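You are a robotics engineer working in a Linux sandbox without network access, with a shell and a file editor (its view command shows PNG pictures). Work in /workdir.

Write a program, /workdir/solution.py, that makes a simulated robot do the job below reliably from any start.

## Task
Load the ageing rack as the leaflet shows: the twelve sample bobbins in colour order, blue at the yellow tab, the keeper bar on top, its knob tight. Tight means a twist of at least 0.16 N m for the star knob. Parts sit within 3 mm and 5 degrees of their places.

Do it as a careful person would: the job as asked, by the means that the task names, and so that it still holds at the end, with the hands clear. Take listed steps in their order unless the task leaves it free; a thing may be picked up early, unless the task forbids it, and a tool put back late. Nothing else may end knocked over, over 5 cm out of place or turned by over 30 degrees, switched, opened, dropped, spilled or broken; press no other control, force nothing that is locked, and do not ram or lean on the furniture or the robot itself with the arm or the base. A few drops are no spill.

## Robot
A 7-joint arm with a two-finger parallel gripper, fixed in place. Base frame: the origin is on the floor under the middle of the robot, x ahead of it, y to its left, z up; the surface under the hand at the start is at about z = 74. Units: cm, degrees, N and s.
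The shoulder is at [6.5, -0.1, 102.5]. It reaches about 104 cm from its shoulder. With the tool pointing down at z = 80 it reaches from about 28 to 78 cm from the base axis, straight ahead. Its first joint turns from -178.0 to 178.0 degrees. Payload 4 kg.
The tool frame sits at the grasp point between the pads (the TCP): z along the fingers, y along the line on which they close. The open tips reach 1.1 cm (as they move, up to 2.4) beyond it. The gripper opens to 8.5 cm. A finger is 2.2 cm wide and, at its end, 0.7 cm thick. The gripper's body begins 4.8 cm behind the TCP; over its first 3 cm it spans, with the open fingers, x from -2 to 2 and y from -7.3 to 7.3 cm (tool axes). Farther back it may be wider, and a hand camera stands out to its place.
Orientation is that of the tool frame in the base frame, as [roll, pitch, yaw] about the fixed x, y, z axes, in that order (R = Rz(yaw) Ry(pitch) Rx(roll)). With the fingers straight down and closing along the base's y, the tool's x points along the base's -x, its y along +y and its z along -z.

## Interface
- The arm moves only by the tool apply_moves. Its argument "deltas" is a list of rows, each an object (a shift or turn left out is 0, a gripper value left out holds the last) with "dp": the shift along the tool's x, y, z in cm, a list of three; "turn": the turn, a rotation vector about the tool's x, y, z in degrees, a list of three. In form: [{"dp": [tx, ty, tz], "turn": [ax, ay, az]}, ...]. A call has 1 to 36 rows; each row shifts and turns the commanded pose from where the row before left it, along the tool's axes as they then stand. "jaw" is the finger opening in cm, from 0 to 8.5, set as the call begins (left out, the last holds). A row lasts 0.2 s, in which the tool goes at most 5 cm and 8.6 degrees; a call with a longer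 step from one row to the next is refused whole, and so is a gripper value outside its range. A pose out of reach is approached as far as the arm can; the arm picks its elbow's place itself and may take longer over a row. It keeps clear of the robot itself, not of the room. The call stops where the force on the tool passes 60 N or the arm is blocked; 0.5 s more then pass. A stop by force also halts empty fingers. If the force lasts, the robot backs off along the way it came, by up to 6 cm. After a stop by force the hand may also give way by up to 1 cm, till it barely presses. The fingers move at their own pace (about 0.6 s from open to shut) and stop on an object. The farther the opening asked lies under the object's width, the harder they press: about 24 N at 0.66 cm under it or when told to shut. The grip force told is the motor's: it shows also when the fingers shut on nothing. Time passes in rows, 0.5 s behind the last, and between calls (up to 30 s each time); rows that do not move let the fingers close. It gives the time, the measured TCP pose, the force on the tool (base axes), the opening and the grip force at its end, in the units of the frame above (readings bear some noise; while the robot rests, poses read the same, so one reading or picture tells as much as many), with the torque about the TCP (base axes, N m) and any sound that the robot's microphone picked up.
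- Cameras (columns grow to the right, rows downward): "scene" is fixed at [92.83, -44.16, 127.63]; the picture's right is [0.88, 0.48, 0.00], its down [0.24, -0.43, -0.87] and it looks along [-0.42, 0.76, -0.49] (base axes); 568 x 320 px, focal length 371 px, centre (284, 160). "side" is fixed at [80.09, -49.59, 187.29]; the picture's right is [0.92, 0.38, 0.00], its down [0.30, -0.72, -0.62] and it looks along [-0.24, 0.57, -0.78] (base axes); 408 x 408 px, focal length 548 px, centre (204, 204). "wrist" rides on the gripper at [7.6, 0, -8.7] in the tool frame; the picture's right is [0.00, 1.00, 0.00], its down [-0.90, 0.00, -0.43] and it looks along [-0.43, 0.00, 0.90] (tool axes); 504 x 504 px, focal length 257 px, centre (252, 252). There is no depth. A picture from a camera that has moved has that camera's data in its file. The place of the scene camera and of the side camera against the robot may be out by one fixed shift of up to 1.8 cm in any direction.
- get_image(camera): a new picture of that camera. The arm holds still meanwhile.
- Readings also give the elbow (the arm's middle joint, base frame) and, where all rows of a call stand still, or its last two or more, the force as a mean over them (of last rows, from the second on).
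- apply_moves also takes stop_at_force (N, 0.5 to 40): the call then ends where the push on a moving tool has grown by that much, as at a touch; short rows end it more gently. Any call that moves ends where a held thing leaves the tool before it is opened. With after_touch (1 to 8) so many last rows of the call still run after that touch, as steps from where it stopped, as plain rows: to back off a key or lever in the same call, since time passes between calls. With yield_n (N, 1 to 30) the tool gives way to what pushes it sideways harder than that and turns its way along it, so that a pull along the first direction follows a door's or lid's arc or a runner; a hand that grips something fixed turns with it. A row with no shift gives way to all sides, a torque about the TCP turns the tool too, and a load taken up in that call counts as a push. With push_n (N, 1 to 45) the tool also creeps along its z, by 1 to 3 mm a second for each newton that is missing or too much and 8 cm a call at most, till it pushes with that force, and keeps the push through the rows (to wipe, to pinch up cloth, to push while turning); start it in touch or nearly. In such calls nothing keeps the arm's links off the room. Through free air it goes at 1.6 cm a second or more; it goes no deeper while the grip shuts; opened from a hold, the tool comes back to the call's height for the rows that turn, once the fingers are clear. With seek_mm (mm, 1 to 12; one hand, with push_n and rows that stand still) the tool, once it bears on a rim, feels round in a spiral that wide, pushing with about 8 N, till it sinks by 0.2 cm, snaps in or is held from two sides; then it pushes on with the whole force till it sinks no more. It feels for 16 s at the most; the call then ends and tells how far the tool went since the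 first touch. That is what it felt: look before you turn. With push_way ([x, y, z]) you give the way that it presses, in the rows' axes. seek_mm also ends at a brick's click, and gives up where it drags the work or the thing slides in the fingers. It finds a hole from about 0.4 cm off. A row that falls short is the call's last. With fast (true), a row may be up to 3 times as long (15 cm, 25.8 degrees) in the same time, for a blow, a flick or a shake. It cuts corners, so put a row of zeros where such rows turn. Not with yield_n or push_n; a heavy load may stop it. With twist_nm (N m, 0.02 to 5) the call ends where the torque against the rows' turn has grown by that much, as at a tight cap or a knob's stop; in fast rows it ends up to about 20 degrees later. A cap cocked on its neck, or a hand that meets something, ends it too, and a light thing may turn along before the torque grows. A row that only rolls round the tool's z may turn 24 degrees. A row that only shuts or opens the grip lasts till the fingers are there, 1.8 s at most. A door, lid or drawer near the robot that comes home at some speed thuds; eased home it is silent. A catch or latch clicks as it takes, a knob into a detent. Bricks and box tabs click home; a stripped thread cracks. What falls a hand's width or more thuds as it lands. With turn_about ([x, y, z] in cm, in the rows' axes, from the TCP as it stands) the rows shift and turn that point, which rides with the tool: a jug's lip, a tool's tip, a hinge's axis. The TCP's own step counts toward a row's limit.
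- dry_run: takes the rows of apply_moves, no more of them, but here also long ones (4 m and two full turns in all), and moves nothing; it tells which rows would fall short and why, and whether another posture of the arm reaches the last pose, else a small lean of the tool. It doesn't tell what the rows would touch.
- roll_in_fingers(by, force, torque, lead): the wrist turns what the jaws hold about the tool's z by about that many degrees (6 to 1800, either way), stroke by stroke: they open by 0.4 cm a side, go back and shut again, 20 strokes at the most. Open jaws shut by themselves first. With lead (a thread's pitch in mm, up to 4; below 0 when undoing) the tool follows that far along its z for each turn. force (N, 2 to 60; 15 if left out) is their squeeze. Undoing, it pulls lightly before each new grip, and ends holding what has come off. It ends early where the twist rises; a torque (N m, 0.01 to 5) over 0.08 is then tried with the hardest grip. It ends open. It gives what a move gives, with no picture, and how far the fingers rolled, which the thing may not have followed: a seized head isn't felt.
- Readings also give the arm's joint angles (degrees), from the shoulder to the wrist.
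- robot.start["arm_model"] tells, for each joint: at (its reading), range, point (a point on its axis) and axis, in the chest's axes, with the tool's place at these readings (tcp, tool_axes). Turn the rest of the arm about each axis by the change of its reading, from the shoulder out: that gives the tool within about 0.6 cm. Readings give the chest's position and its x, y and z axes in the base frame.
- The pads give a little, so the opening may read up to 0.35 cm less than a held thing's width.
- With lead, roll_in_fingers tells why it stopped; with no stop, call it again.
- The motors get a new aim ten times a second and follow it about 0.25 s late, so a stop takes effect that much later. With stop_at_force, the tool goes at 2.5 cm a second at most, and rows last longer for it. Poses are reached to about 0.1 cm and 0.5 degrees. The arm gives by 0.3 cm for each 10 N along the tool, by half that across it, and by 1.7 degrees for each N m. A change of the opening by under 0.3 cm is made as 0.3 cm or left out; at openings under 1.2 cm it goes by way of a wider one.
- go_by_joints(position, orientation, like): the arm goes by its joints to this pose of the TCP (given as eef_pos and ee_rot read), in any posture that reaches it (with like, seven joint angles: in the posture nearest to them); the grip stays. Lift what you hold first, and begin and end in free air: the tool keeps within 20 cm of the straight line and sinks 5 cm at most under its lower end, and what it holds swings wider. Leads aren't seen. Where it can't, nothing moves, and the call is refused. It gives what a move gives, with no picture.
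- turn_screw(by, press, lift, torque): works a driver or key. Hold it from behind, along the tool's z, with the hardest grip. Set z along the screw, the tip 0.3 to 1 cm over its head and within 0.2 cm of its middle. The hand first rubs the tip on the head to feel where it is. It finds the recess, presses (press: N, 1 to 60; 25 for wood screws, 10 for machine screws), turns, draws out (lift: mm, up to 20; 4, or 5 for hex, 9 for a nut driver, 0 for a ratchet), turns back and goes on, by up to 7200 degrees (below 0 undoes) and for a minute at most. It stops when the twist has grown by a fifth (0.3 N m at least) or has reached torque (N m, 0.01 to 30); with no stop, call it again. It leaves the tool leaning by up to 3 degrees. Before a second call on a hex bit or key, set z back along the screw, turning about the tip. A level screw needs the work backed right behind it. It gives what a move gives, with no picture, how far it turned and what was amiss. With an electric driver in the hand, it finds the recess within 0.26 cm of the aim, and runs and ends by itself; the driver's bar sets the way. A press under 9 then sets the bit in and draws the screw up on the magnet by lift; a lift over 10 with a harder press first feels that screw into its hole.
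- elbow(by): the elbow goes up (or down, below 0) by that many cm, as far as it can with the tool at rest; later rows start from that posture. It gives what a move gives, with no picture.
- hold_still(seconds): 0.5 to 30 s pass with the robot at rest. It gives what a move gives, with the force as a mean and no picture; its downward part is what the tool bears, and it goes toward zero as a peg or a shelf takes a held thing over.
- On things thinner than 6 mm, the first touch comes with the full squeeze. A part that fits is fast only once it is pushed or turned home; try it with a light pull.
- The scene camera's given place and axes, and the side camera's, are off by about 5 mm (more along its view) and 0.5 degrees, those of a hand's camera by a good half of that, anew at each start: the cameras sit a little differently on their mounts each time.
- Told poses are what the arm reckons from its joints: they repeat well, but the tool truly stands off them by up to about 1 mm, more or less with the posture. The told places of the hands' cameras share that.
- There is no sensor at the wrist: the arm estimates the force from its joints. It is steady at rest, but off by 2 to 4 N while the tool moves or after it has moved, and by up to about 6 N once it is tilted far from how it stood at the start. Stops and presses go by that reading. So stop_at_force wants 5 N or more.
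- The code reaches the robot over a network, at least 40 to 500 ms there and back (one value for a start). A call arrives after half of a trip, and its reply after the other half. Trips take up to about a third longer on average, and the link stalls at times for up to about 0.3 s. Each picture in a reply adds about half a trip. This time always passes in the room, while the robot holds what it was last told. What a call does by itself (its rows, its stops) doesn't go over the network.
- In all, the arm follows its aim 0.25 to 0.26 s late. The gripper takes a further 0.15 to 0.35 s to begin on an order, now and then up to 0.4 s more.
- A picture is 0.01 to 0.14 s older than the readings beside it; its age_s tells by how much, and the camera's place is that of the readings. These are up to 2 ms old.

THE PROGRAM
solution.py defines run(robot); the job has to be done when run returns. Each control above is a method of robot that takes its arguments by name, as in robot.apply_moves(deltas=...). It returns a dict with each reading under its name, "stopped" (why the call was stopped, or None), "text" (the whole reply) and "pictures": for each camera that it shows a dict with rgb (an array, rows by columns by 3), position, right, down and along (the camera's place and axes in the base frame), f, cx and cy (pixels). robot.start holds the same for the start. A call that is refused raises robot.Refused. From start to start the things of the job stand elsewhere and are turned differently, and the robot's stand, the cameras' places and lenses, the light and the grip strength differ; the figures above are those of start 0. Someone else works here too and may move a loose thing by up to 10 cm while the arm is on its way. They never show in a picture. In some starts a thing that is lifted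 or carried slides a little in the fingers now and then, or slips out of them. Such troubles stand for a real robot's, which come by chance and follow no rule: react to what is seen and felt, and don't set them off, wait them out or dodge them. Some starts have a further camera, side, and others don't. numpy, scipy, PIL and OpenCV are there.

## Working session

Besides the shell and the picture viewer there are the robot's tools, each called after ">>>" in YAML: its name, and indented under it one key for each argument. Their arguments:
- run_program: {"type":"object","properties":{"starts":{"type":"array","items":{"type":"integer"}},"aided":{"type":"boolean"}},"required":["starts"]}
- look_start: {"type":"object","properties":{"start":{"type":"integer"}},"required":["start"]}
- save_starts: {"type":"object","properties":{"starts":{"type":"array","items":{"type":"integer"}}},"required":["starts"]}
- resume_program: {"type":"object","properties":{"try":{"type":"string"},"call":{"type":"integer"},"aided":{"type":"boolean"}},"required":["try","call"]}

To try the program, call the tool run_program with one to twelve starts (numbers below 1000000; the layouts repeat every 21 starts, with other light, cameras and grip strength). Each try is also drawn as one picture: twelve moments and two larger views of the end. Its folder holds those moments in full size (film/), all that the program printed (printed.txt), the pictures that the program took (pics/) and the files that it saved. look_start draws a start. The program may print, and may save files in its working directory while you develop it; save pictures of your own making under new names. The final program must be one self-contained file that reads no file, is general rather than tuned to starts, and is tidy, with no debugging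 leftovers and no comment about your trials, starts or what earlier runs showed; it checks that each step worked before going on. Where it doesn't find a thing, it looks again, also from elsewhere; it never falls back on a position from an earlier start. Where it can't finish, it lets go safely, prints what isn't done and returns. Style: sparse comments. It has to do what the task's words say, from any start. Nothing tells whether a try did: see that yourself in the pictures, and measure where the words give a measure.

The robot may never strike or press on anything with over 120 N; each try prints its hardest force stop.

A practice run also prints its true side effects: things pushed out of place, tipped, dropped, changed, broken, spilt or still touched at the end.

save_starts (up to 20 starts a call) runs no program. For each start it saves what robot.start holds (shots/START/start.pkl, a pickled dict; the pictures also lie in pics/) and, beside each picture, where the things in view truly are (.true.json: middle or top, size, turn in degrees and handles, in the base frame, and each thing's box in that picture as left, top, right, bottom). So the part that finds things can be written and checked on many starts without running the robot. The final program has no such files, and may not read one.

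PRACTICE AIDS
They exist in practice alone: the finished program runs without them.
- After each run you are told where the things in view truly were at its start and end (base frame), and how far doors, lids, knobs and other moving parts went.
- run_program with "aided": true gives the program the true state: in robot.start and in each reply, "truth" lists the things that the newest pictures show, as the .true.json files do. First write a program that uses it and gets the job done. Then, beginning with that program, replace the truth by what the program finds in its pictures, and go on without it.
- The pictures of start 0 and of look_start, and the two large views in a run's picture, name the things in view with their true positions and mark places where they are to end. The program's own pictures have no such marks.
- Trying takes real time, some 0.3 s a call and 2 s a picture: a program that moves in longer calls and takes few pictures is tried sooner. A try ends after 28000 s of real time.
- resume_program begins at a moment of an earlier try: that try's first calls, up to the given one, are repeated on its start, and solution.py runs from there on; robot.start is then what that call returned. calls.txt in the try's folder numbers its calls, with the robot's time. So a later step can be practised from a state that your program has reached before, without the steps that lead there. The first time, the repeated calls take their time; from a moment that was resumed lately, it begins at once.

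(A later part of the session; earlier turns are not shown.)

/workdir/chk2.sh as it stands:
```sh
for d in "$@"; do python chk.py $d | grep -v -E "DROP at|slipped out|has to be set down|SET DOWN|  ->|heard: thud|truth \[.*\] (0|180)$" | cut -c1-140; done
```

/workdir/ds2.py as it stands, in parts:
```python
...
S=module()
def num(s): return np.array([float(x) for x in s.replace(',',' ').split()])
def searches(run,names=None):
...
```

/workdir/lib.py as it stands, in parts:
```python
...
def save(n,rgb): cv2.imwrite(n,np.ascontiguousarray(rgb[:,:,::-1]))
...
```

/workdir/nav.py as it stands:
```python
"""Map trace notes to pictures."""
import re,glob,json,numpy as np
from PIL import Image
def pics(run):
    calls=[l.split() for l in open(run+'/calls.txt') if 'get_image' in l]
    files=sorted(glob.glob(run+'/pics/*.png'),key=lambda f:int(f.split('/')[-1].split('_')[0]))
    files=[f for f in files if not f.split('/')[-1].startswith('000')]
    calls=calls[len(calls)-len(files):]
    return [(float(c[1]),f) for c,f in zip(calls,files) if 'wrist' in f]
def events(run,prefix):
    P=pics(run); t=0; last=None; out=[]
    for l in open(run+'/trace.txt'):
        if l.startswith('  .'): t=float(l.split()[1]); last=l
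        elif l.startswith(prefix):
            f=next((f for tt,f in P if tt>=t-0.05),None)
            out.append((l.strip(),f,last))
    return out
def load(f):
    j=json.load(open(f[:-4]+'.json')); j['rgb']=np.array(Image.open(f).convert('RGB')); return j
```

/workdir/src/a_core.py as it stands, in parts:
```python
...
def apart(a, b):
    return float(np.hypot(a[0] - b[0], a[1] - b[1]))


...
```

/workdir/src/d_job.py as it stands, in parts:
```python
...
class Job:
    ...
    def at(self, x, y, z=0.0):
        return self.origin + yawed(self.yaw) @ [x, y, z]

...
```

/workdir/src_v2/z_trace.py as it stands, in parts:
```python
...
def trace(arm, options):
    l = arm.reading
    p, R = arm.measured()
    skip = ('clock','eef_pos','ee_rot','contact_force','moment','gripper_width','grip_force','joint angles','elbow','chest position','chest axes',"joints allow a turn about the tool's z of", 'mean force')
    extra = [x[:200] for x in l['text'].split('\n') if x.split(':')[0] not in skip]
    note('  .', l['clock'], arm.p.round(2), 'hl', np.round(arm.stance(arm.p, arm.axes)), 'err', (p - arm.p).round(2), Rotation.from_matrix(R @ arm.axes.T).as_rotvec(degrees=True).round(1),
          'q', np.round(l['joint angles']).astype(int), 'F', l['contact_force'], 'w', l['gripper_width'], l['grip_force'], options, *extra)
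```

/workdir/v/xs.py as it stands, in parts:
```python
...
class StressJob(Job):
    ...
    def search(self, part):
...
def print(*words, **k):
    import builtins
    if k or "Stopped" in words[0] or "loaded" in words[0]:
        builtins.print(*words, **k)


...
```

```bash
cd /workdir && cat chk.py; sh chk2.sh runs/020_start4 | tail -90
```

```text
"""Brief of a run's notes."""
import sys,re,glob
for d in sys.argv[1:]:
    L=[l.rstrip() for l in open(d+'/trace.txt')]
    print('==',d)
    for i,l in enumerate(L):
        show=False
        if l.startswith(('RETRY','STRAYS','search','  ->','knob','SET','DROP','UNTANGLE','  truth')): show=True
        if l.startswith('INSPECT') and (int(l.split()[-1])<9 or max(abs(float(x)) for x in re.search(r'\[(.*?)\]',l)[1].split()[:2])>0.2): show=True
        if l.startswith('rack') and not any(x.startswith('rack') for x in L[i+1:]): show=True
        if l.startswith(('grasp','seat ')):
            m=re.search(r'\(\((\S+), (\S+)\)',l)
            if not m or float(m[2])<0.1 or 'False' in l: show=True; l=l.split('{')[0]
        if l.startswith('travel'):
            m=re.search(r'\((\S+), (\S+),',l)
            if float(m[2])<1.0 or float(m[1])>2.5: show=True
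        if l.startswith('slide on') and float(l.split()[-1])>0.3: show=True
        if l.startswith('in hand'):
            m=re.search(r'\[(.*?)\] (\S+) free \[(.*?)\] (\S+) (\S+)',l)
            if max(abs(float(x)) for x in m[1].split())>0.22 or float(m[2])<0.6 or float(m[4])>5: show=True
        if l.startswith(('seated?','  seated')):
            m=re.search(r'\[(.*?)\] (\S+)',l)
            if max(abs(float(x)) for x in m[1].split())>0.3 or float(m[2])<0.6: show=True
        if l.startswith('  bobbin'):
            w=l.split()
            if float(w[2])>3: show=True
        if l.startswith('  .') and ('out of reach' in l and 'elbow' not in l or 'blocked' in l or 'thud' in l or 'sound' in l or 'left the tool' in l): show=True; l=l[:50]+' ... '+l[l.rindex('}'):]
        if show: print(i+1,l[:190].replace('np.float64','').replace('array',''))
== runs/020_start4
30 rack [52.35 29.71 75.14] -45.09 [ 0.12 -0.43 -0.45 -0.02  0.15 -0.32] 80
87 search blue 1.42 [46.3 39.8 77.4] [ 0.57 -0.82  0.02]
89   truth [-11.3   2.8   2.3] 90
90 grasp blue ((10.73, -0.48), ([121., -14., -21.])) ((1.0), (6.6000000000000005, False)) 
98 RETRY blue the fingers missed it
107 INSPECT [0.31 0.18 0.01] -0.88 21
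121 search blue 1.35 [46.6 39.8 77.2] [ 0.6  -0.8  -0.05]
123   truth [-11.3   2.5   2.2] 90
124 grasp blue ((8.71, 0.21), ([33., 45.,  4.])) ((1.98), (5.800000000000001, False)) 
133 UNTANGLE [ 51.  44.   4. 129.  -6. -38.  -8.]
164 search blue 1.52 [66.2  9.1 76.1] [ 0.8  -0.6  -0.03]
166   truth [24.3 -4.8  1.1] 90
167 grasp blue ((2.71, 5.05), ([-38., -15.,  -2.])) ((1.06), (6.6000000000000005, False)) 
265 search orange 1.8 [46.5 42.4 80.5] [ 0.04 -0.01  1.  ]
320 search green 1.45 [64.2 36.3 75.9] [-0.8  0.6  0.1]
331 search green 1.58 [64.2 36.2 76.2] [-0.81  0.59  0.05]
333   truth [ 3.4 12.8  1.1] 90
334 grasp green ((2.95, 1.09), ([-25.,  44., -16.])) ((0.76), (6.6000000000000005, False)) 
505 search grey 1.46 [62.8 16.4 77. ] [-0.   -0.01  1.  ]
541 search grey 1.48 [60.5 26.2 79.5] [ 0.37  0.11 -0.92]
543   truth [8.1 3.1 4.5] 22
544 grasp grey ((2.63, 1.53), ([-44.,  -0.,  18.])) ((1.05), (6.6000000000000005, False)) 
641 search white 1.25 [38.5 28.1 76. ] [ 0.22 -0.97 -0.07]
643   truth [ -8.6 -11.5   1.1] 90
644 grasp white ((4.24, 0.52), ([-93., -25., -36.])) ((1.62), (5.4, False)) 
779 search red 1.87 [38.4 40.  76.9] [-0.01 -0.   -1.  ]
884 UNTANGLE [ -5.  42. -24. 123. -23.  -4.  58.]
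932 search yellow 1.4 [55.9 24.4 77.4] [0.86 0.5  0.1 ]
934   truth [ 6.2 -1.5  2.3] 90
935 grasp yellow ((6.66, -0.01), ([-154.,  -14.,  -16.])) ((1.03), (6.6000000000000005, False)) 
1091 search pink 1.63 [55.6 21.1 77. ] [ 0.01 -0.    1.  ]
1201 search keeper bar 1.34 [43.8 23.4 74.9] [0.2  0.2  0.96]
1203   truth [ -1.3 -10.7  -0.1] 17
1204 grasp keeper bar ((9.9, -0.59), ([132.,  25.,   9.])) ((1.86), (5.4, np.True_)) 
1211 RETRY keeper bar a finger met something
1229 search keeper bar 1.32 [43.8 23.4 74.9] [0.2  0.2  0.96]
1231   truth [ -1.3 -10.7  -0.1] 17
1232 grasp keeper bar ((10.0, -0.61), ([-45.,  25.,  -0.])) ((1.52), (5.4, np.False_)) 
1239 RETRY keeper bar a finger met something
1257 search keeper bar 1.32 [43.8 23.4 74.9] [0.2  0.2  0.96]
1259   truth [ -1.3 -10.7  -0.1] 17
1260 grasp keeper bar ((11.37, -0.58), ([131.,  25.,   9.])) ((1.87), (5.4, np.True_)) 
1267 RETRY keeper bar a finger met something
1285 search keeper bar 1.32 [43.8 23.4 74.9] [0.2  0.2  0.96]
1287   truth [ -1.3 -10.7  -0.1] 17
1288 grasp keeper bar ((11.48, -0.6), ([-45.,  25.,  -0.])) ((1.5), (5.4, np.False_)) 
1295 RETRY keeper bar a finger met something
1313 search keeper bar 1.32 [43.8 23.4 74.9] [0.2  0.2  0.96]
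1315   truth [ -1.3 -10.7  -0.1] 17
1316 grasp keeper bar ((12.87, -0.58), ([131.,  25.,   9.])) ((1.89), (5.4, np.True_)) 
1323 RETRY keeper bar a finger met something
1341 search keeper bar 1.33 [43.8 23.4 74.9] [0.2  0.2  0.96]
1343   truth [ -1.3 -10.7  -0.1] 17
1344 grasp keeper bar ((12.98, -0.6), ([-45.,  25.,  -0.])) ((1.54), (5.4, np.False_)) 
1351 RETRY keeper bar a finger met something
1369 search keeper bar 1.34 [43.8 23.4 74.9] [0.2  0.2  0.96]
1371   truth [ -1.3 -10.7  -0.1] 17
1372 grasp keeper bar ((14.29, -0.57), ([132.,  25.,   9.])) ((1.91), (5.4, np.True_)) 
1379 RETRY keeper bar a finger met something
1397 search keeper bar 1.36 [43.8 23.4 74.9] [0.2  0.2  0.96]
1399   truth [ -1.3 -10.7  -0.1] 17
1400 grasp keeper bar ((14.6, -0.62), ([-45.,  25.,  -0.])) ((1.51), (5.4, np.False_)) 
1407 RETRY keeper bar a finger met something
1425 search keeper bar 1.35 [43.8 23.4 74.9] [0.2  0.2  0.96]
1427   truth [ -1.3 -10.7  -0.1] 17
1428 grasp keeper bar ((15.91, -0.59), ([131.,  25.,   9.])) ((1.9), (5.4, np.True_)) 
1435 RETRY keeper bar a finger met something
1453 search keeper bar 1.33 [43.8 23.4 74.9] [0.2  0.2  0.96]
1455   truth [ -1.3 -10.7  -0.1] 17
1456 grasp keeper bar ((16.04, -0.61), ([-45.,  25.,  -0.])) ((1.51), (5.4, np.False_)) 
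1463 RETRY keeper bar a finger met something
1481 search keeper bar 1.35 [43.8 23.4 74.9] [0.2  0.2  0.96]
1483   truth [ -1.3 -10.7  -0.1] 17
1484 grasp keeper bar ((17.41, -0.59), ([131.,  25.,   9.])) ((1.88), (5.4, np.True_)) 
1491 RETRY keeper bar a finger met something
1509 search keeper bar 1.34 [43.8 23.4 74.9] [0.2  0.2  0.96]
1511   truth [ -1.3 -10.7  -0.1] 17
1512 grasp keeper bar ((17.64, -0.62), ([-45.,  25.,  -0.])) ((1.54), (5.4, np.False_)) 
1519 RETRY keeper bar a finger met something
```

```bash
cd /workdir && sed -n 1185,1240p runs/020_start4/trace.txt | cut -c1-260; ls runs/020_start4; cat t_sv.py; cat ds2.py
```

```text
  . 1279.9 [32.24 31.28 89.6 ] hl [43. 17.  0.] err [ 0.01 -0.01  0.06] [0.3 0.  0.1] q [ 42  16 -12 123  14  24 -22] F [0.8, -0.1, 1.6] w 8.49 0.1 {'jaw': 8.5}
travel (0.83, 10.17, 5.0, None)
  . 1281.6 [42.72 27.4  89.6 ] hl [43. 17.  0.] err [ 0.09 -0.04 -0.01] [ 0.3  0.  -0. ] q [ 22  22 -17 115   9  27   0] F [1.2, 1.6, 0.2] w 8.49 0.0 {'jaw': 8.5}
travel (0.75, 10.3, 5.0, None)
  . 1283.3 [45.9  16.68 89.6 ] hl [43. 17.  0.] err [ 0.01  0.02 -0.03] [ 0.3  0.  -0. ] q [ -1  21 -24 118   3  27  21] F [1.8, 1.4, -0.1] w 8.49 0.0 {'jaw': 8.5}
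travel (0.7, 9.16, 5.0, None)
  . 1285.0 [57.49 13.84 89.04] hl [43. 25.  0.] err [ 0.05 -0.01 -0.07] [0.1 0.4 0.2] q [-13  32 -28 106   1  25  34] F [1.6, 2.1, 0.1] w 8.49 0.1 {'jaw': 8.5}
INSPECT [0.01 0.02 0.  ] 0.14 12
travel (0.83, 9.37, 5.0, None)
  . 1290.4 [31.96 22.23 91.6 ] hl [43. 17.  0.] err [ 0.01  0.01 -0.03] [ 0.2  0.3 -0.2] q [ 16   7 -25 132   4  26  -1] F [1.1, 2.4, 0.7] w 8.49 0.2 {'jaw': 8.5}
travel (0.85, 14.37, 5.0, None)
  . 1292.5 [42.9  10.55 91.6 ] hl [43. 17.  0.] err [-0.01 -0.04 -0.03] [ 0.2  0.3 -0.2] q [-11  13 -22 123  -9  31  40] F [0.1, 2.4, 0.0] w 8.49 0.0 {'jaw': 8.5}
travel (0.84, 11.09, 5.0, None)
  . 1294.5 [52.08 20.52 91.04] hl [43. 25.  0.] err [-0.03  0.02 -0.05] [-0.1  0.1 -0.1] q [  3  24 -19 112  -5  22  28] F [0.0, 1.4, 1.5] w 8.49 0.0 {'jaw': 8.5}
travel (0.85, 11.07, 5.0, None)
  . 1296.4 [41.4 29.7 91.6] hl [43. 17.  0.] err [ 0.04 -0.   -0.01] [ 0.   0.1 -0.1] q [ 32  20  -9 112   4  31   0] F [2.3, 0.5, 0.9] w 8.49 0.1 {'jaw': 8.5}
search keeper bar 1.34 [43.8 23.4 74.9] [0.2  0.2  0.96]
  -> [ -1.35 -10.64  -0.22] 16.4
  truth [ -1.3 -10.7  -0.1] 17
grasp keeper bar ((9.9, -0.59), array([132.,  25.,   9.])) (np.float64(1.86), (5.4, np.True_)) {}
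travel (0.46, 4.57, 5.0, None)
  . 1322.3 [45.04 24.23 85.19] hl [132.  25.   9.] err [ 0.   -0.02 -0.03] [ 0.   0.1 -0.2] q [ -4  53 -45  83  13  70  96] F [-0.5, 1.0, 2.4] w 5.4 0.1 {'jaw': 5.4}
  . 1324.5 [44.99 24.25 85.19] hl [131.  25.   9.] err [0. 0. 0.] [0. 0. 0.] q [ 19  45   0  84 -20  71 124] F [0.8, 2.5, -0.6] w 5.4 0.0 {'elbow': {'by': 25}} out of reach, approached as far as the arm can: row 1
  . 1325.5 [44.59 23.78 80.74] hl [132.  25.   9.] err [0.06 0.01 0.01] [ 0.1  0.2 -0.2] q [ 18  48  -2  86 -20  65 126] F [0.5, 2.3, 1.4] w 5.4 0.0 {}
  . 1327.7 [44.12 23.36 76.77] hl [132.  25.   9.] err [0.23 0.16 1.18] [0.2 0.1 0.2] q [ 17  51  -2  88 -19  62 127] F [-0.8, 2.3, 1.3] w 5.4 0.1 {'stop_at_force': 8} stopped in row 5: the force on the tool changed by as much as was asked; the commanded pose 
  . 1328.7 [44.75 23.92 81.91] hl [132.  25.   9.] err [-0.04 -0.03 -0.04] [-0.1 -0.1  0. ] q [ 17  47  -3  86 -19  66 125] F [0.1, 1.7, 0.2] w 5.4 0.0 {}
RETRY keeper bar a finger met something
travel (0.39, 1.53, 5.0, None)
  . 1332.6 [32.24 31.28 89.6 ] hl [43. 17. -0.] err [-0.05  0.01 -0.1 ] [-0.1 -0.1  0.1] q [ 92  20  51 125 -33  28  25] F [2.3, 1.3, -0.1] w 8.49 0.0 {'jaw': 8.5}
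travel (0.83, 10.17, 5.0, None)
  . 1334.3 [42.72 27.4  89.6 ] hl [43. 17. -0.] err [-0.1  -0.05 -0.12] [-0.1 -0.1  0.1] q [ 68  25  44 117 -39  34  45] F [1.4, 2.7, 1.6] w 8.49 0.1 {'jaw': 8.5}
travel (0.75, 10.3, 5.0, None)
  . 1336.0 [45.9  16.68 89.6 ] hl [43. 17. -0.] err [-0.17 -0.03 -0.03] [-0.1 -0.1  0.1] q [ 48  22  40 120 -41  35  64] F [0.5, 0.5, 0.5] w 8.49 0.2 {'jaw': 8.5}
travel (0.7, 9.16, 5.0, None)
  . 1337.7 [57.49 13.84 89.04] hl [43. 25. -0.] err [-0.11 -0.06  0.02] [-0.3 -0.2  0. ] q [ 30  31  34 108 -57  39  84] F [1.1, 3.2, 0.0] w 8.49 0.0 {'jaw': 8.5}
INSPECT [0.03 0.03 0.03] 0.16 10
travel (0.71, 9.45, 5.0, None)
  . 1343.4 [26.56 18.23 92.36] hl [43.  9. -0.] err [-0.07  0.   -0.15] [-0.2 -0.2 -0.2] q [ 90  -2  48 135   2  37   0] F [1.7, 1.7, 0.2] w 8.49 0.0 {'jaw': 8.5}
travel (0.94, 16.13, 5.0, None)
  . 1345.9 [38.53  7.52 91.6 ] hl [43. 17. -0.] err [-0.14 -0.03 -0.06] [-0.1 -0.4  0.1] q [ 50   7  52 133 -32  34  71] F [-0.5, 2.8, 0.6] w 8.49 0.0 {'jaw': 8.5}
travel (0.82, 13.69, 5.0, None)
  . 1348.2 [46.61 16.45 91.6 ] hl [43. 17. -0.] err [-0.15  0.01 -0.07] [-0.3 -0.3 -0. ] q [ 54  21  47 117 -40  40  62] F [-0.3, 2.4, 1.1] w 8.49 0.1 {'jaw': 8.5}
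travel (0.82, 13.6, 5.0, None)
  . 1350.1 [37.04 26.67 91.6 ] hl [43. 17. -0.] err [-0.14 -0.   -0.1 ] [-0.3 -0.3 -0.1] q [ 82  17  52 123 -31  32  34] F [0.6, 1.6, -0.1] w 8.49 0.1 {'jaw': 8.5}
search keeper bar 1.32 [43.8 23.4 74.9] [0.2  0.2  0.96]
  -> [ -1.36 -10.65  -0.23] 16.6
  truth [ -1.3 -10.7  -0.1] 17
grasp keeper bar ((10.0, -0.61), array([-45.,  25.,  -0.])) (np.float64(1.52), (5.4, np.False_)) {}
travel (0.53, 4.97, 5.0, None)
  . 1375.5 [43.59 23.64 84.93] hl [-45.  25.  -0.] err [-0.12 -0.02 -0.05] [-0.4 -0.1 -0.1] q [ 94  59  78 109 -43  52 -47] F [1.5, 3.4, 1.1] w 5.4 0.0 {'jaw': 5.4}
  . 1378.8 [43.47 23.63 84.87] hl [-45.  25.  -0.] err [0. 0. 0.] [0. 0. 0.] q [  60   34   16  107   25   43 -111] F [2.0, 2.0, 0.2] w 5.4 0.1 {'elbow': {'by': 25}} out of reach, approached as far as the arm can: row 1
  . 1379.8 [43.59 23.64 80.43] hl [-45.  25.  -0.] err [ 0.02 -0.05 -0.07] [ 0.1  0.1 -0. ] q [  60   40   16  109   25   36 -113] F [2.0, 2.6, 1.3] w 5.4 0.0 {}
  . 1382.0 [43.56 23.69 76.5 ] hl [-45.  25.  -0.] err [0.02 0.06 1.  ] [0.4 0.2 0.1] q [  61   44   17  110   25   32 -115] F [0.0, 2.8, 4.0] w 5.4 0.2 {'stop_at_force': 8} stopped in row 4: the force on the tool changed by as much as was asked; the commanded
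  . 1383.0 [43.58 23.75 81.5 ] hl [-45.  25.   0.] err [-0.04 -0.11  0.02] [-0.1  0.1 -0.1] q [  60   38   17  109   24   37 -112] F [1.5, 2.9, 0.1] w 5.4 0.2 {}
RETRY keeper bar a finger met something
travel (0.41, 1.82, 5.0, None)
calls.txt
film
film.png
pics
printed.txt
solution.py
trace.txt
import sys,numpy as np,ds2,nav,cv2
from ds2 import S
from PIL import Image
run=sys.argv[1]; want=[int(x) for x in sys.argv[2:]]; rows=[]
for ln,l,job,part,views,place,fs in ds2.searches(run):
    if ln in want:
        print(ln,l); rows.append(np.hstack([cv2.resize((v.rgb[:420]**0.8*255).astype(np.uint8),None,fx=.7,fy=.7,interpolation=cv2.INTER_AREA) for v in views()]))
Image.fromarray(np.vstack(rows)).save('v/k.png')
"""Search events of runs, rebuilt offline."""
import nav,re,ast,glob,types,numpy as np
def module():
    S=types.ModuleType('S')
    exec(''.join(open(f).read() for f in sorted(glob.glob('src/[a-d]_*.py')))+'\ndef note(*a): pass\n',S.__dict__)
    return S
S=module()
def num(s): return np.array([float(x) for x in s.replace(',',' ').split()])
def searches(run,names=None):
    L=open(run+'/trace.txt').read().split('\n'); P=nav.pics(run); t=0; cur=None
    job=S.Job.__new__(S.Job); job.__init__.__func__
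    class R: start={'ee_rot':[0,0,0],'eef_pos':[0,0,0],'arm_model':{'point':[[0,0,0]]},'chest position':[0,0,0]}
    job=S.Job(R)
    for i,l in enumerate(L):
        if l.startswith('rack'):
            b=re.findall(r'\[(.*?)\]',l); job.mount=num(b[1]); job.place_rack(num(b[0]),float(l.split(']')[1].split()[0]))
        if l.startswith('found'):
            for p,(n,c) in zip(job.parts,ast.literal_eval(l[6:])):
                p.centre=p.seat
                if c: p.see(job.at(*c),S.yawed(job.yaw) if p is job.bar else np.eye(3))
        if l.startswith('  .'): t=float(l.split()[1])
        if l.startswith('search'):
            name=re.match(r'search ([a-z ]+?) [\d-]',l)[1]
            if names and name not in names: continue
            part=next(p for p in job.parts if p.name==name)
            for p in job.parts[:job.parts.index(part)]: p.done=True; p.see(p.seat,S.yawed(job.yaw))
            k=next(k for k,(tt,f) in enumerate(P) if tt>=t-0.05)
            fs=[f for _,f in P[k-3:k+1]]
            def views(fs=fs):
                V=[S.View(nav.load(f),8.5,job.mount) for f in fs]
                for v in V: job.balance(v)
                return V
            place=np.mean([nav.json.load(open(f[:-4]+'.json'))['position'] for f in fs],0)+S.yawed(job.yaw)@[0,4,0]
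            yield i+1,l,job,part,views,S.at_height(place,job.table),fs
def draw(view,shape,c,axes,img,col):
    pts=c+shape.points@axes.T; vis=shape.visible((view.position-c)@axes)
    for x,y in view.project(pts[vis]): S.cv2.circle(img,(int(round(x*2+.5)),int(round(y*2+.5))),1,col,-1)
```

```bash
cd /workdir && python t_sv.py runs/020_start4 1201 1229
```

```text
1201 search keeper bar 1.34 [43.8 23.4 74.9] [0.2  0.2  0.96]
1229 search keeper bar 1.32 [43.8 23.4 74.9] [0.2  0.2  0.96]
```

View /workdir/v/k.png

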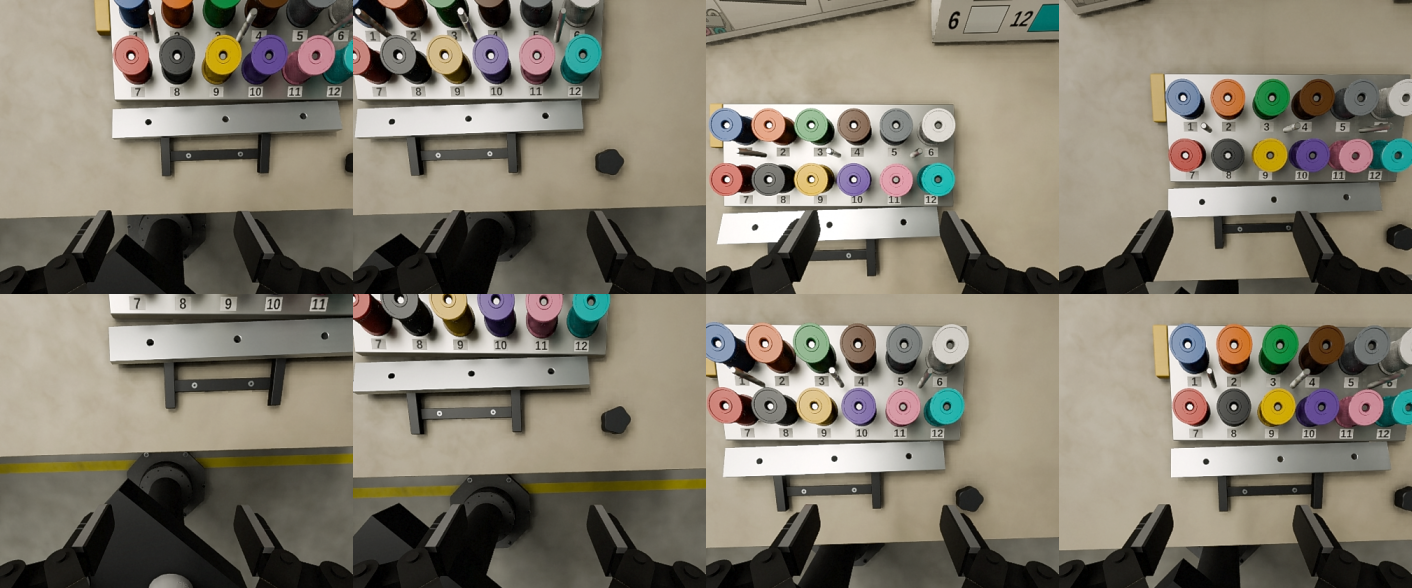

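```bash
cd /workdir && sh chk2.sh runs/020_start3 | cut -c1-130 | head -120
```

```text
== runs/020_start3
30 rack [52.4  29.75 75.12] -45.02 [-0.01 -0.14  0.33 -0.11 -0.17 -0.22] 106
87 search blue 1.89 [57.1 27.5 76.9] [-0.01 -0.03 -1.  ]
142 search orange 1.89 [46.3 42.9 80.5] [-0.03  0.01 -1.  ]
199 search green 1.46 [70.8 19.3 76.1] [ 0.98  0.2  -0.08]
201   truth [20.3  5.6  1.1] 90
202 grasp green ((8.12, -0.17), ([ 28.,  32., -28.])) ((1.1), (5.4, False)) 
208 RETRY green a finger met something
230 search green 1.39 [70.8 19.4 76. ] [-0.98 -0.22  0.01]
232   truth [20.3  5.6  1.1] 90
233 grasp green ((8.12, 0.18), ([-77.,  35.,   0.])) ((2.29), (4.6, False)) 
268 search green 1.57 [71.   3.4 76.1] [ 0.95  0.31 -0.08]
270   truth [31.7 -5.5  1.1] 90
271 grasp green ((2.96, 2.01), ([ 5., 44., 17.])) ((0.76), (6.6000000000000005, False)) 
280 UNTANGLE [-17.  54. -10. 105.  56. -26. -36.]
288 UNTANGLE [ 35.  71.  60.  48. 154. -80. -86.]
294 UNTANGLE [  85.   19.   45.  120.  158.  -39. -162.]
296   . 404.4 [ 31.87  30.52 111.92] hl [45.  9.  0.]  ... } out of reach, approached as far as the arm can: row 2 (row 2: the arm
326 STRAYS [[78.2, 1.3, 75.7]]
327 RETRY green it is no longer there
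409 search brown 1.63 [53.1 33.6 80.5] [-0.02  0.   -1.  ]
467 search grey 0.95 [71.5 36.8 76.3] [-0.65  0.76  0.02]
478 search grey 1.09 [71.6 36.9 76.1] [ 0.69 -0.72 -0.05]
491 search grey 0.87 [71.  36.3 75.8] [ 0.67 -0.74 -0.02]
502 search grey 1.12 [71.6 36.8 76.1] [-0.67  0.74  0.05]
516 search grey 0.5 [29.4 32.7 77.5] [ 0.67 -0.74  0.03]
529 search grey 0.5 [54.4  1.8 77. ] [-0.76 -0.63  0.17]
540 search grey 0.38 [18.8 77.6 76.6] [ 0.64 -0.62 -0.45]
551 search grey 0.75 [71.6 37.1 75.8] [-0.69  0.72  0.01]
561 search grey 1.29 [71.5 36.9 76. ] [-0.69  0.72  0.08]
572 search grey 1.13 [71.6 36.9 76.1] [-0.67  0.74  0.06]
585 search grey 0.5 [12.6 80.5 77.2] [-0.65 -0.68 -0.32]
586   truth [ 8.4 18.6  1.1] 90
587 grasp grey ((4.68, 0.44), ([-41., -12.,  38.])) ((1.91), (6.6000000000000005, False)) 
595 travel (3.62, 1.77, 5.0, None)
597   . 822.1 [31.05 56.71 82.35] hl [-26.  60.  -0.]  ... } out of reach, approached as far as the arm can: row 7 (row 7: joint 4
598 RETRY grey the arm was held up
600 UNTANGLE [ 28.  78.  -1.   3.  -2.  95. -69.]
601   . 824.0 [71.11 35.95 97.92] hl [-41.  -1.   5.]  ... } out of reach, approached as far as the arm can: row 2 (row 2: joint 4
670 search grey 0.85 [38.8 62.2 75.9] [ 0.89  0.45 -0.  ]
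682 search grey 1.44 [38.2 63.5 76. ] [-0.89 -0.45 -0.02]
684   truth [-34.   13.7   1.1] 90
685 grasp grey ((2.79, 2.82), ([23., 45.,  3.])) ((0.78), (6.6000000000000005, False)) 
778 search white 1.06 [34.2 34.3 76.6] [-0.66 -0.57 -0.49]
791 search white 0.93 [35.2 27.3 78.4] [ 0.75  0.65 -0.09]
804 search white 1.05 [34.1 34.2 76.5] [-0.66 -0.6  -0.44]
817 search white 1.14 [34.1 34.3 76.6] [-0.65 -0.61 -0.45]
829 search white 1.07 [34.2 34.2 76.5] [0.66 0.6  0.46]
842 search white 0.97 [60.3 14.9 78.2] [-0.7   0.7   0.12]
855 search white 0.9 [48.6 11.3 79.2] [0.75 0.66 0.03]
866 search white 0.96 [44.6 28.7 76.5] [-0.7  -0.68 -0.23]
878 search white 0.4 [45.3 70.3 82.3] [ 0.64 -0.7   0.33]
889 search white 0.17 [81.  26.3 77.4] [-0.65 -0.64 -0.41]
899 search white 0.7 [61.2 26.9 80.2] [-0.2  -0.28 -0.94]
911 search white 0.59 [-5.5 81.2 77.1] [-0.58  0.52  0.63]
912   truth [-16.2  -9.7   1.6] 65
913 grasp white ((2.82, 1.05), ([ 44., -15.,   2.])) ((1.06), (5.4, False)) 
984 search white 0.92 [49.5 24.3 77.5] [ 0.71  0.7  -0.07]
996 search white 0.94 [47.1 12.2 78.4] [-0.74 -0.66  0.12]
1007 search white 1.05 [44.4 28.5 77. ] [0.69 0.68 0.25]
1020 search white 0.96 [34.9 27.7 78.5] [ 0.75  0.65 -0.12]
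1033 search white 0.91 [30.  32.  76.8] [ 0.54 -0.61 -0.58]
1046 search white 0.89 [29.4 32.7 77.5] [-0.66  0.75 -0.02]
1059 search white 0.86 [29.5 32.  76.8] [ 0.7  -0.63 -0.35]
1072 search white 0.98 [60.3 14.9 78. ] [ 0.72 -0.69 -0.09]
1085 search white 0.99 [48.3 11.2 79.1] [ 0.74  0.65 -0.17]
1096 search white 0.98 [44.6 28.5 76.7] [0.68 0.7  0.22]
1108 search white 0.4 [45.4 70.3 82.1] [ 0.63 -0.7   0.35]
1119 search white 0.16 [81.  26.3 77.2] [0.51 0.75 0.41]
1129 search white 0.95 [62.5 23.1 78.7] [-0.38  0.82 -0.44]
1141 search white 0.95 [62.7 23.  79. ] [-0.33  0.71 -0.62]
1154 search white 0.59 [-5.4 81.6 76.7] [ 0.62 -0.55 -0.56]
1155   truth [12.1  2.4  4.4] 52
1156 grasp white ((3.14, 1.1), ([44.,  0.,  0.])) ((1.6), (6.6000000000000005, False)) 
1164 RETRY white the fingers missed it
1184 search white 0.85 [30.3 31.6 76.8] [ 0.48 -0.56 -0.68]
1196 search white 0.97 [34.9 27.7 78.5] [ 0.75  0.65 -0.12]
1209 search white 0.93 [29.9 31.9 76.8] [ 0.59 -0.6  -0.54]
1222 search white 0.88 [29.4 32.7 77.6] [ 0.67 -0.74  0.05]
1234 search white 0.88 [29.4 31.9 77. ] [-0.68  0.67  0.31]
1247 search white 0.99 [59.4 14.3 76.8] [ 0.71 -0.69 -0.13]
1260 search white 1.06 [48.7 10.7 77.4] [-0.64  0.73 -0.21]
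1271 search white 0.95 [48.3 10.5 76.9] [-0.6   0.72 -0.34]
1283 search white 0.42 [45.9 71.3 82.9] [ 0.63 -0.69  0.36]
1294 search white 0.17 [80.9 26.2 77.1] [0.56 0.68 0.47]
1304 search white 0.91 [62.5 23.  78.7] [-0.36  0.82 -0.44]
1316 search white 0.9 [62.9 23.  79.5] [ 0.25 -0.77  0.59]
1329 search white 0.56 [15.1 86.6 76.6] [-0.64 -0.6  -0.47]
1330   truth [12.1  2.4  4.4] 52
1331 grasp white ((3.99, 0.46), ([-48.,   0.,   5.])) ((1.59), (6.6000000000000005, False)) 
1339 RETRY white the fingers missed it
1359 search white 0.95 [48.3 24.7 77.2] [0.66 0.71 0.25]
1371 search white 0.94 [46.6 12.3 78.6] [ 0.76  0.65 -0.09]
1382 search white 1.0 [44.9 27.9 77.5] [-0.68 -0.69 -0.24]
1395 search white 0.94 [62.7 22.9 79.3] [ 0.31 -0.7   0.64]
1407 search white 0.91 [62.9 23.  79.5] [ 0.22 -0.76  0.61]
1421 search white 0.9 [29.3 32.6 77.3] [ 0.65 -0.76  0.05]
1435 search white 0.91 [29.4 31.9 76.9] [-0.69  0.64  0.33]
1448 search white 0.97 [60.5 14.9 79.6] [ 0.73 -0.68 -0.11]
1461 search white 0.95 [48.5 11.1 78.8] [0.76 0.65 0.02]
1472 search white 0.97 [44.6 28.7 76.4] [-0.67 -0.7  -0.24]
1484 search white 0.42 [45.4 70.2 82.3] [ 0.63 -0.7   0.35]
1495 search white 0.14 [81.  26.4 77.4] [-0.57 -0.72 -0.39]
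1505 search white 0.99 [62.5 23.1 78.9] [ 0.37 -0.83  0.42]
1517 search white 0.88 [62.9 23.  79.6] [ 0.25 -0.76  0.6 ]
1530 search white 0.61 [-5.3 81.1 77.2] [-0.59  0.59  0.55]
1531   truth [12.1  2.4  4.4] 52
1532 grasp white ((3.46, 0.43), ([ 45., -30.,  -0.])) ((0.95), (6.6000000000000005, False)) 
1540 RETRY white the fingers missed it
1560 search white 0.86 [29.9 32.1 77.1] [-0.75 -0.6  -0.28]
1573 search white 0.89 [29.4 32.  76.8] [-0.65  0.68  0.35]
1586 search white 0.92 [34.9 27.4 78.2] [-0.74 -0.67  0.11]
1599 search white 0.9 [30.1 31.9 76.8] [ 0.51 -0.61 -0.6 ]
1612 search white 0.89 [29.3 32.6 77.4] [-0.66  0.75 -0.03]
1625 search white 0.88 [29.5 32.  76.8] [ 0.65 -0.68 -0.33]
1638 search white 0.99 [60.2 14.8 77.6] [-0.7   0.71  0.12]
1651 search white 1.01 [48.2 10.9 78.6] [ 0.74  0.64 -0.19]
1663 search white 0.94 [48.3 24.8 77. ] [0.68 0.69 0.24]
1675 search white 0.4 [45.7 70.3 81.7] [ 0.64 -0.68  0.35]
1686 search white 0.15 [80.9 26.2 77.5] [0.64 0.64 0.42]
```

```bash
cd /workdir && sh chk2.sh runs/020_start5 | cut -c1-130 | head -120
```

```text
== runs/020_start5
30 rack [52.35 29.76 75.15] -44.97 [ 0.1  -0.09 -0.57  0.2  -0.12 -0.32] 88
89 search blue 1.38 [58.  46.9 75.9] [ 0.71 -0.7   0.03]
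102 search blue 1.46 [57.9 46.9 76.2] [-0.71  0.7   0.07]
104   truth [-8.2 16.   1. ] 90
105 grasp blue ((3.68, 0.73), ([-26., -22.,  45.])) ((1.82), (6.6000000000000005, False)) 
119 UNTANGLE [  70.   59.  -43.  137.  119.   94. -168.]
121   . 141.3 [ 19.3   37.74 111.95] hl [40. 60.  0.]  ... } out of reach, approached as far as the arm can: row 5 (row 5: the arm
210 search orange 1.88 [48.9 38.2 76.9] [-0.02 -0.03 -1.  ]
249   truth [19.5  6.5  1.2] 19
264 in hand green [-0.07  0.04  0.01] 0.57 free [-0.25  0.03  0.53] 22.3 0.99 0.63 1.3
265 RETRY green it would not go on its spindle
298   truth [-66.4  -1.1  -0.8] 90
359 search brown 1.66 [40.  41.3 77. ] [-0.01 -0.01  1.  ]
418 search grey 1.45 [54.5 25.7 77. ] [0. 0. 1.]
454 search grey 1.17 [56.3 24.1 77.2] [-0.93  0.36 -0.02]
467 search grey 1.26 [56.3 24.1 77.1] [-0.94  0.34 -0.  ]
469   truth [ 6.8 -1.2  2.2] 90
470 grasp grey ((6.36, 0.33), ([ 69., -30.,  -1.])) ((0.95), (4.6, False)) 
505 search grey 1.32 [35.5 58.  76.1] [-0.85 -0.52 -0.02]
507   truth [-31.9   8.2   1. ] 90
508 grasp grey ((3.02, 1.19), ([ 35., -15.,  14.])) ((1.03), (5.4, False)) 
601 search white 1.23 [47.2 32.4 76.9] [-0.04  0.02  1.  ]
637 search white 0.87 [54.7 23.6 77.3] [-0.18  0.98  0.03]
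649 search white 1.0 [33.6 27.6 78.6] [-0.71 -0.7   0.12]
661 search white 0.98 [29.3 30.6 76.9] [ 0.63 -0.58 -0.52]
674 search white 0.98 [28.8 31.4 77.6] [-0.72  0.7  -0.04]
686 search white 0.99 [29.1 31.  77.1] [-0.67  0.67  0.31]
700 search white 0.92 [59.3 14.3 76.8] [-0.71  0.7   0.13]
713 search white 0.78 [48.8 11.4 80.4] [0.7  0.71 0.1 ]
724 search white 0.4 [39.2 71.8 82.7] [ 0.47 -0.87  0.17]
735 search white 0.19 [81.  26.6 77.2] [0.5  0.66 0.56]
745 search white 0.7 [61.1 27.  80.6] [-0.2  -0.27 -0.94]
757 search white 0.62 [-5.7 81.5 76.3] [-0.63  0.55  0.55]
758   truth [ 5.9 -2.6  2.2] 90
759 grasp white ((3.89, 0.62), ([137.,   0.,  -1.])) ((1.6), (6.6000000000000005, False)) 
768 RETRY white the fingers missed it
791 search white 0.93 [29.1 30.5 76.9] [ 0.71 -0.49 -0.51]
803 search white 1.02 [34.1 27.2 78.7] [ 0.69  0.71 -0.1 ]
815 search white 0.99 [29.3 30.6 76.9] [ 0.63 -0.57 -0.53]
828 search white 0.96 [28.8 31.4 77.4] [ 0.71 -0.7   0.04]
840 search white 0.98 [29.2 31.  77.2] [ 0.67 -0.67 -0.33]
854 search white 0.88 [60.3 14.9 79. ] [-0.71  0.7   0.1 ]
867 search white 0.94 [49.3 11.3 79.2] [-0.7  -0.71 -0.07]
879 search white 0.95 [49.1 10.5 76.9] [-0.65  0.69 -0.32]
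891 search white 0.42 [48.4 61.5 83.1] [-0.47 -0.57 -0.68]
902 search white 0.19 [81.  26.6 77.3] [-0.48 -0.69 -0.54]
912 search white 0.69 [44.1 37.6 79.1] [ 0.53 -0.49 -0.69]
924 search white 0.68 [13.6 87.6 76.6] [-0.62 -0.63 -0.47]
925   truth [ 5.9 -2.6  2.2] 90
926 grasp white ((4.26, 0.31), ([-44.,  15.,   3.])) ((1.54), (6.6000000000000005, False)) 
934 RETRY white the fingers missed it
957 search white 0.97 [29.3 30.9 76.9] [ 0.66 -0.66 -0.36]
969 search white 0.97 [34.1 27.2 78.4] [-0.74 -0.66  0.12]
981 search white 0.97 [29.6 30.7 76.9] [-0.59  0.6   0.54]
994 search white 0.95 [29.1 31.5 77.4] [ 0.68 -0.73  0.06]
1008 search white 0.92 [29.4 30.7 76.9] [ 0.65 -0.6  -0.46]
1021 search white 0.87 [59.4 14.3 76.6] [ 0.71 -0.69 -0.14]
1034 search white 0.98 [48.5 10.2 78.3] [0.76 0.64 0.07]
1046 search white 0.97 [48.2  9.6 76.9] [ 0.6  -0.73  0.32]
1058 search white 0.41 [39.5 72.  83. ] [ 0.49 -0.86  0.14]
1069 search white 0.22 [80.9 26.6 77.1] [-0.65 -0.65 -0.4 ]
1079 search white 0.7 [61.1 26.9 80.4] [-0.19 -0.27 -0.94]
1091 search white 0.66 [13.7 87.8 76.2] [0.65 0.62 0.45]
1092   truth [ 5.9 -2.6  2.2] 90
1093 grasp white ((5.71, 0.28), ([134.,   0.,   1.])) ((1.6), (6.6000000000000005, False)) 
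1102 RETRY white the fingers missed it
1125 search white 0.97 [28.8 30.5 76.9] [-0.65  0.67  0.35]
1137 search white 0.93 [33.7 26.8 78.5] [-0.74 -0.65  0.16]
1150 search white 0.94 [29.3 30.4 76.9] [-0.57  0.61  0.55]
1163 search white 0.94 [28.8 31.2 77.6] [ 0.67 -0.74  0.04]
1175 search white 0.96 [29.  30.8 77. ] [ 0.62 -0.71 -0.34]
1189 search white 0.95 [59.4 14.3 76.7] [ 0.7  -0.7  -0.15]
1202 search white 0.66 [47.8 10.2 79.6] [-0.75 -0.66 -0.01]
1213 search white 0.41 [39.6 72.3 84.2] [ 0.48 -0.86  0.16]
1224 search white 0.36 [81.1 25.4 78.4] [-0.62 -0.66 -0.43]
1234 search white 0.7 [61.1 26.9 80.6] [0.19 0.25 0.95]
1246 search white 0.48 [14.9 86.7 76.1] [0.63 0.63 0.46]
1247   truth [ 5.9 -2.6  2.2] 90
1248 grasp white ((4.15, 0.41), ([126., -30., -10.])) ((1.37), (6.6000000000000005, False)) 
1253   . 1769.1 [28.06 30.76 78.42] hl [126. -30. -10.] ... } stopped in row 1: the held thing left the tool; the commanded pose i
1256 RETRY white the fingers missed it
1279 search white 0.92 [30.8 31.6 76.9] [-0.53  0.73  0.43]
1291 search white 0.93 [41.8 39.7 78.2] [-0.65  0.68  0.35]
1303 search white 0.9 [31.2 31.9 77. ] [ 0.47 -0.79 -0.39]
1316 search white 0.93 [31.1 31.8 76.9] [ 0.46 -0.78 -0.42]
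1329 search white 0.95 [30.9 32.2 76.9] [0.83 0.49 0.27]
1342 search white 0.93 [31.  31.8 76.9] [-0.47  0.78  0.41]
1355 search white 0.94 [59.4 14.3 76.8] [ 0.71 -0.69 -0.13]
1368 search white 0.96 [42.1 36.9 78.1] [-0.5   0.51  0.7 ]
1379 search white 0.93 [31.2 31.8 76.9] [-0.46  0.76  0.47]
1391 search white 0.42 [39.5 71.9 82.7] [ 0.48 -0.86  0.15]
1402 search white 0.22 [81.  26.5 77.1] [0.64 0.65 0.41]
1412 search white 0.7 [44.2 37.6 79.1] [-0.52  0.49  0.7 ]
1424 search white 0.6 [-5.2 81.6 77.2] [ 0.55 -0.58 -0.61]
1425   truth [ 5.9 -2.6  2.2] 90
1426 grasp white ((3.0, 1.02), ([138.,   0.,  30.])) ((0.96), (6.6000000000000005, False)) 
1434 RETRY white the fingers missed it
1456 search white 0.92 [28.8 29.9 76.9] [-0.57  0.72  0.39]
1469 search white 0.94 [41.8 39.6 78.2] [ 0.65 -0.67 -0.35]
1481 search white 0.92 [36.8 21.8 78.4] [-0.75 -0.64  0.16]
1491 search white 0.98 [29.1 29.3 76.9] [ 0.53 -0.56 -0.64]
1504 search white 0.89 [28.4 30.4 77.4] [ 0.67 -0.74  0.07]
1518 search white 0.87 [28.5 29.7 76.9] [-0.64  0.69  0.34]
1531 search white 0.92 [59.3 14.3 76.8] [-0.7   0.71  0.13]
1544 search white 1.01 [41.8 37.3 77.6] [-0.51  0.52  0.69]
1555 search white 0.96 [35.4 23.2 78.9] [-0.76 -0.64  0.08]
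1567 search white 0.41 [39.5 72.1 82.9] [-0.49  0.86 -0.17]
1578 search white 0.19 [80.9 26.6 77.2] [-0.55 -0.7  -0.45]
1588 search white 0.68 [60.7 27.  80.2] [ 0.04 -0.38 -0.92]
1600 search white 0.5 [14.9 86.  77.6] [0.63 0.62 0.47]
1601   truth [ 5.9 -2.6  2.2] 90
1602 grasp white ((3.74, 0.39), ([108., -14., -21.])) ((0.99), (6.6000000000000005, False)) 
1607   . 2373.1 [28.71 29.45 77.71] hl [108. -14. -21.] ... } stopped in row 1: the held thing left the tool; the commanded pose i
1610 RETRY white the fingers missed it
1632 search white 0.92 [31.3 30.9 76.9] [-0.44  0.77  0.46]
1644 search white 0.9 [54.7 23.9 77.4] [-0.2   0.97  0.14]
1657 search white 0.92 [31.2 31.6 76.9] [-0.85 -0.41 -0.32]
1669 search white 0.93 [31.5 31.1 76.9] [-0.39  0.82  0.42]
1682 search white 0.95 [59.4 14.3 76.7] [-0.7   0.69  0.15]
```

```bash
cd /workdir && cat t_ff.py; python t_sv.py runs/020_start5 637 661 && cp v/k.png v/k5.png && python t_sv.py runs/020_start3 778 1129 && python -c "
from PIL import Image;import numpy as np
Image.fromarray(np.vstack([np.array(Image.open(f)) for f in ('v/k5.png','v/k.png')])).save('v/k2.png')"
```

```text
import sys,time,ds2,numpy as np,cv2
from ds2 import S
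from PIL import Image
cols=[]
def go(run,want,show=True):
  for ln,l,job,part,views,place,fs in ds2.searches(run):
    if ln not in want: continue
    V=views(); t=time.time()
    floor=S.box(place-S.UP*5,np.eye(3),[999,999,5])
    others=[s for s in job.solids(but=part) if s not in job.pins]+[floor]
    C=S.find_fallen(V,part.shape,part.name,place,25,others); D=[]
    for sc,c,ax in C:
        if all(np.linalg.norm(c-d[1])>1.2 or abs(ax[:,2]@d[2][:,2])<0.8 or (part.shape is S.KNOB and ax[:,2]@d[2][:,2]<0.8) for d in D): D.append((sc,c,ax))
    print(run[-1],ln,part.name,f'{time.time()-t:.0f}s',' | '.join(f'{sc:.2f} {((c-job.origin)@S.yawed(job.yaw)).round(1)} {S.between(ax[:,2],S.UP):.0f}' for sc,c,ax in D[:3]))
    if show and C:
        _,c,ax=C[0]; row=[]
        for v in V:
            im=cv2.resize((v.rgb**0.6*255).astype(np.uint8),None,fx=2,fy=2,interpolation=cv2.INTER_CUBIC); ds2.draw(v,part.shape,c,ax,im,(255,0,0))
            x,y=v.project(c)*2; row.append(cv2.getRectSubPix(im,(170,170),(float(x),float(y))))
        cols.append(np.vstack(row))
if __name__=='__main__':
    for a in sys.argv[1:]:
        r,w=a.split(':'); go('runs/'+r,[int(x) for x in w.split(',')])
    if cols: Image.fromarray(np.hstack(cols)).save('v/k.png')
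637 search white 0.87 [54.7 23.6 77.3] [-0.18  0.98  0.03]
661 search white 0.98 [29.3 30.6 76.9] [ 0.63 -0.58 -0.52]
778 search white 1.06 [34.2 34.3 76.6] [-0.66 -0.57 -0.49]
1129 search white 0.95 [62.5 23.1 78.7] [-0.38  0.82 -0.44]
```

View /workdir/v/k2.png

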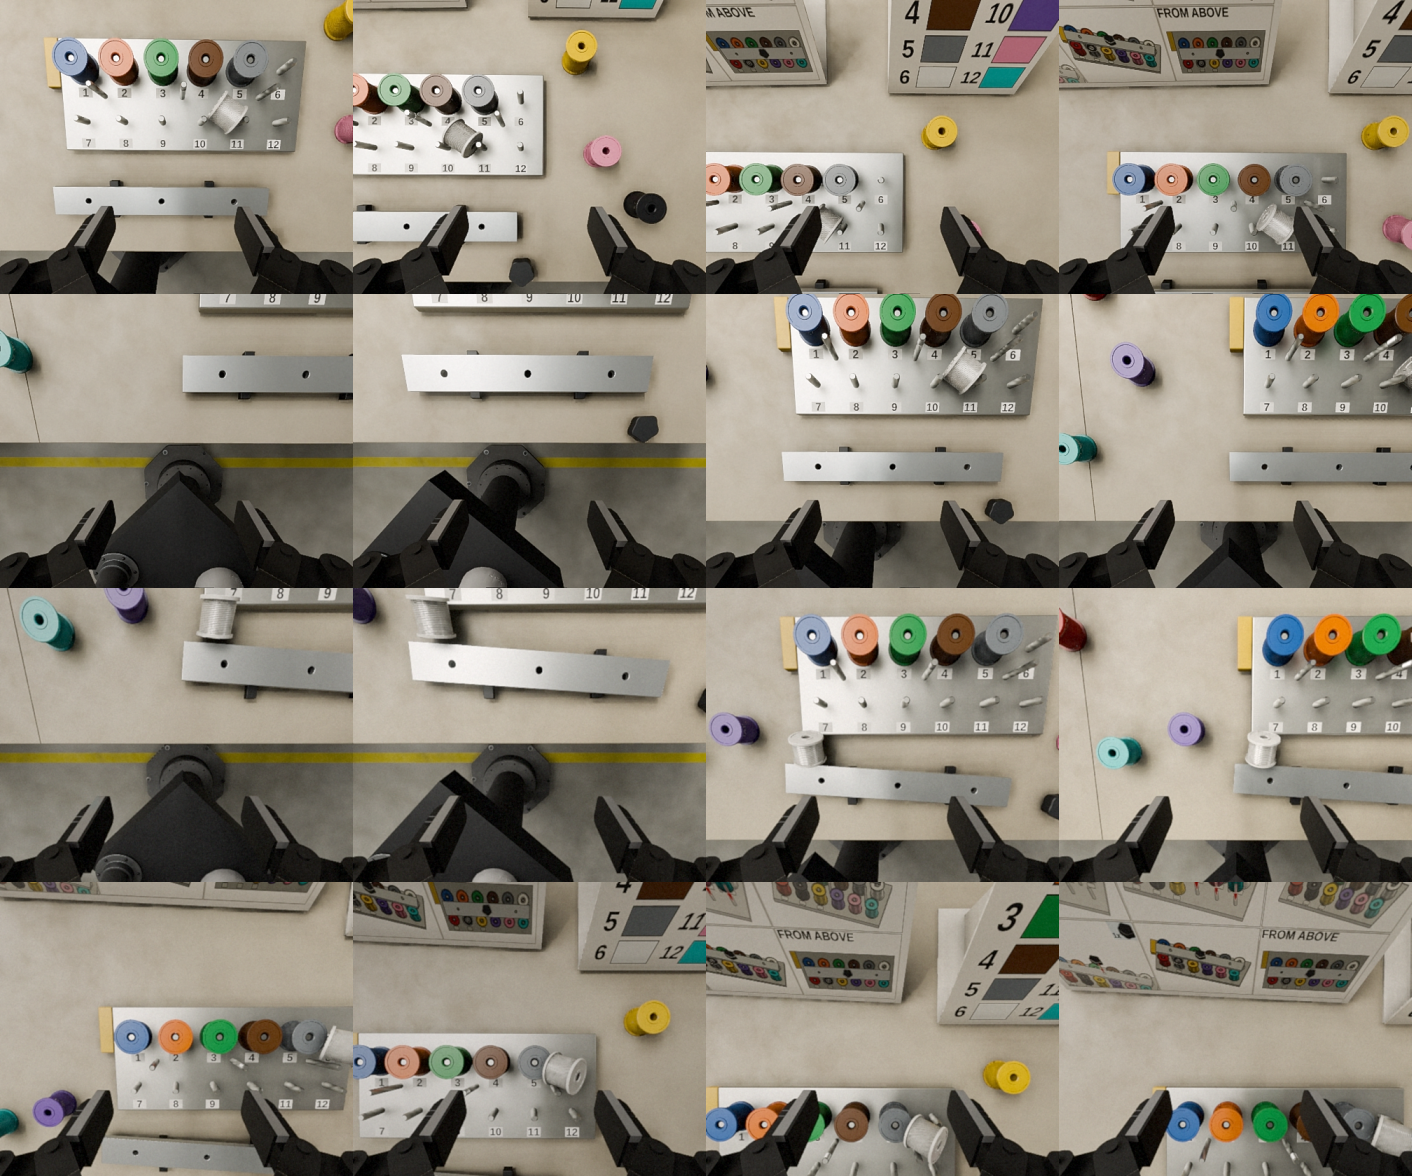

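```bash
cd /workdir && cat > t_ds.py <<'E'
"""Cache of search events with truth."""
import ds2,re,pickle,numpy as np,glob,sys
from ds2 import S
out=[]
for run in sorted(glob.glob('runs/01[4-9]_*')+glob.glob('runs/020_*')):
    try: L=open(run+'/trace.txt').read().split('\n')
    except: continue
    n=0
    for ln,l,job,part,views,place,fs in ds2.searches(run):
        if part.shape is S.KEEPER: continue
        t=next((x for x in L[ln:] if x.startswith(('  truth','grasp'))),'')
        if not t.startswith('  truth'): continue
        c=job.at(*ds2.num(re.search(r'\[(.*?)\]',t)[1])); tilt=float(t.split()[-1])
        out.append((run,ln,part.name,round(S.apart(c,place),1),c,tilt,l)); n+=1
    print(run,n)
pickle.dump(out,open('v/events.pkl','wb'))
import collections
print(collections.Counter(o[2] for o in out)); print(collections.Counter(o[2] for o in out if o[3]<20))
E
python t_ds.py
```

```text
runs/014_start2 0
runs/014_start3 0
runs/014_start4 0
runs/015_start2 0
runs/015_start3 0
runs/015_start4 0
runs/016_start2 10
runs/017_start2 0
runs/018_start2 9
runs/019_start2 7
runs/020_start3 171
runs/020_start4 12
runs/020_start5 157
Counter({'white': 276, 'knob': 23, 'grey': 20, 'teal': 16, 'blue': 8, 'green': 5, 'brown': 4, 'yellow': 3, 'pink': 3, 'orange': 3, 'red': 2, 'black': 2, 'purple': 1})
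Counter({'white': 127, 'grey': 14, 'knob': 14, 'teal': 9, 'blue': 8, 'green': 5, 'brown': 4, 'yellow': 3, 'pink': 3, 'orange': 3, 'red': 2, 'black': 2, 'purple': 1})
```

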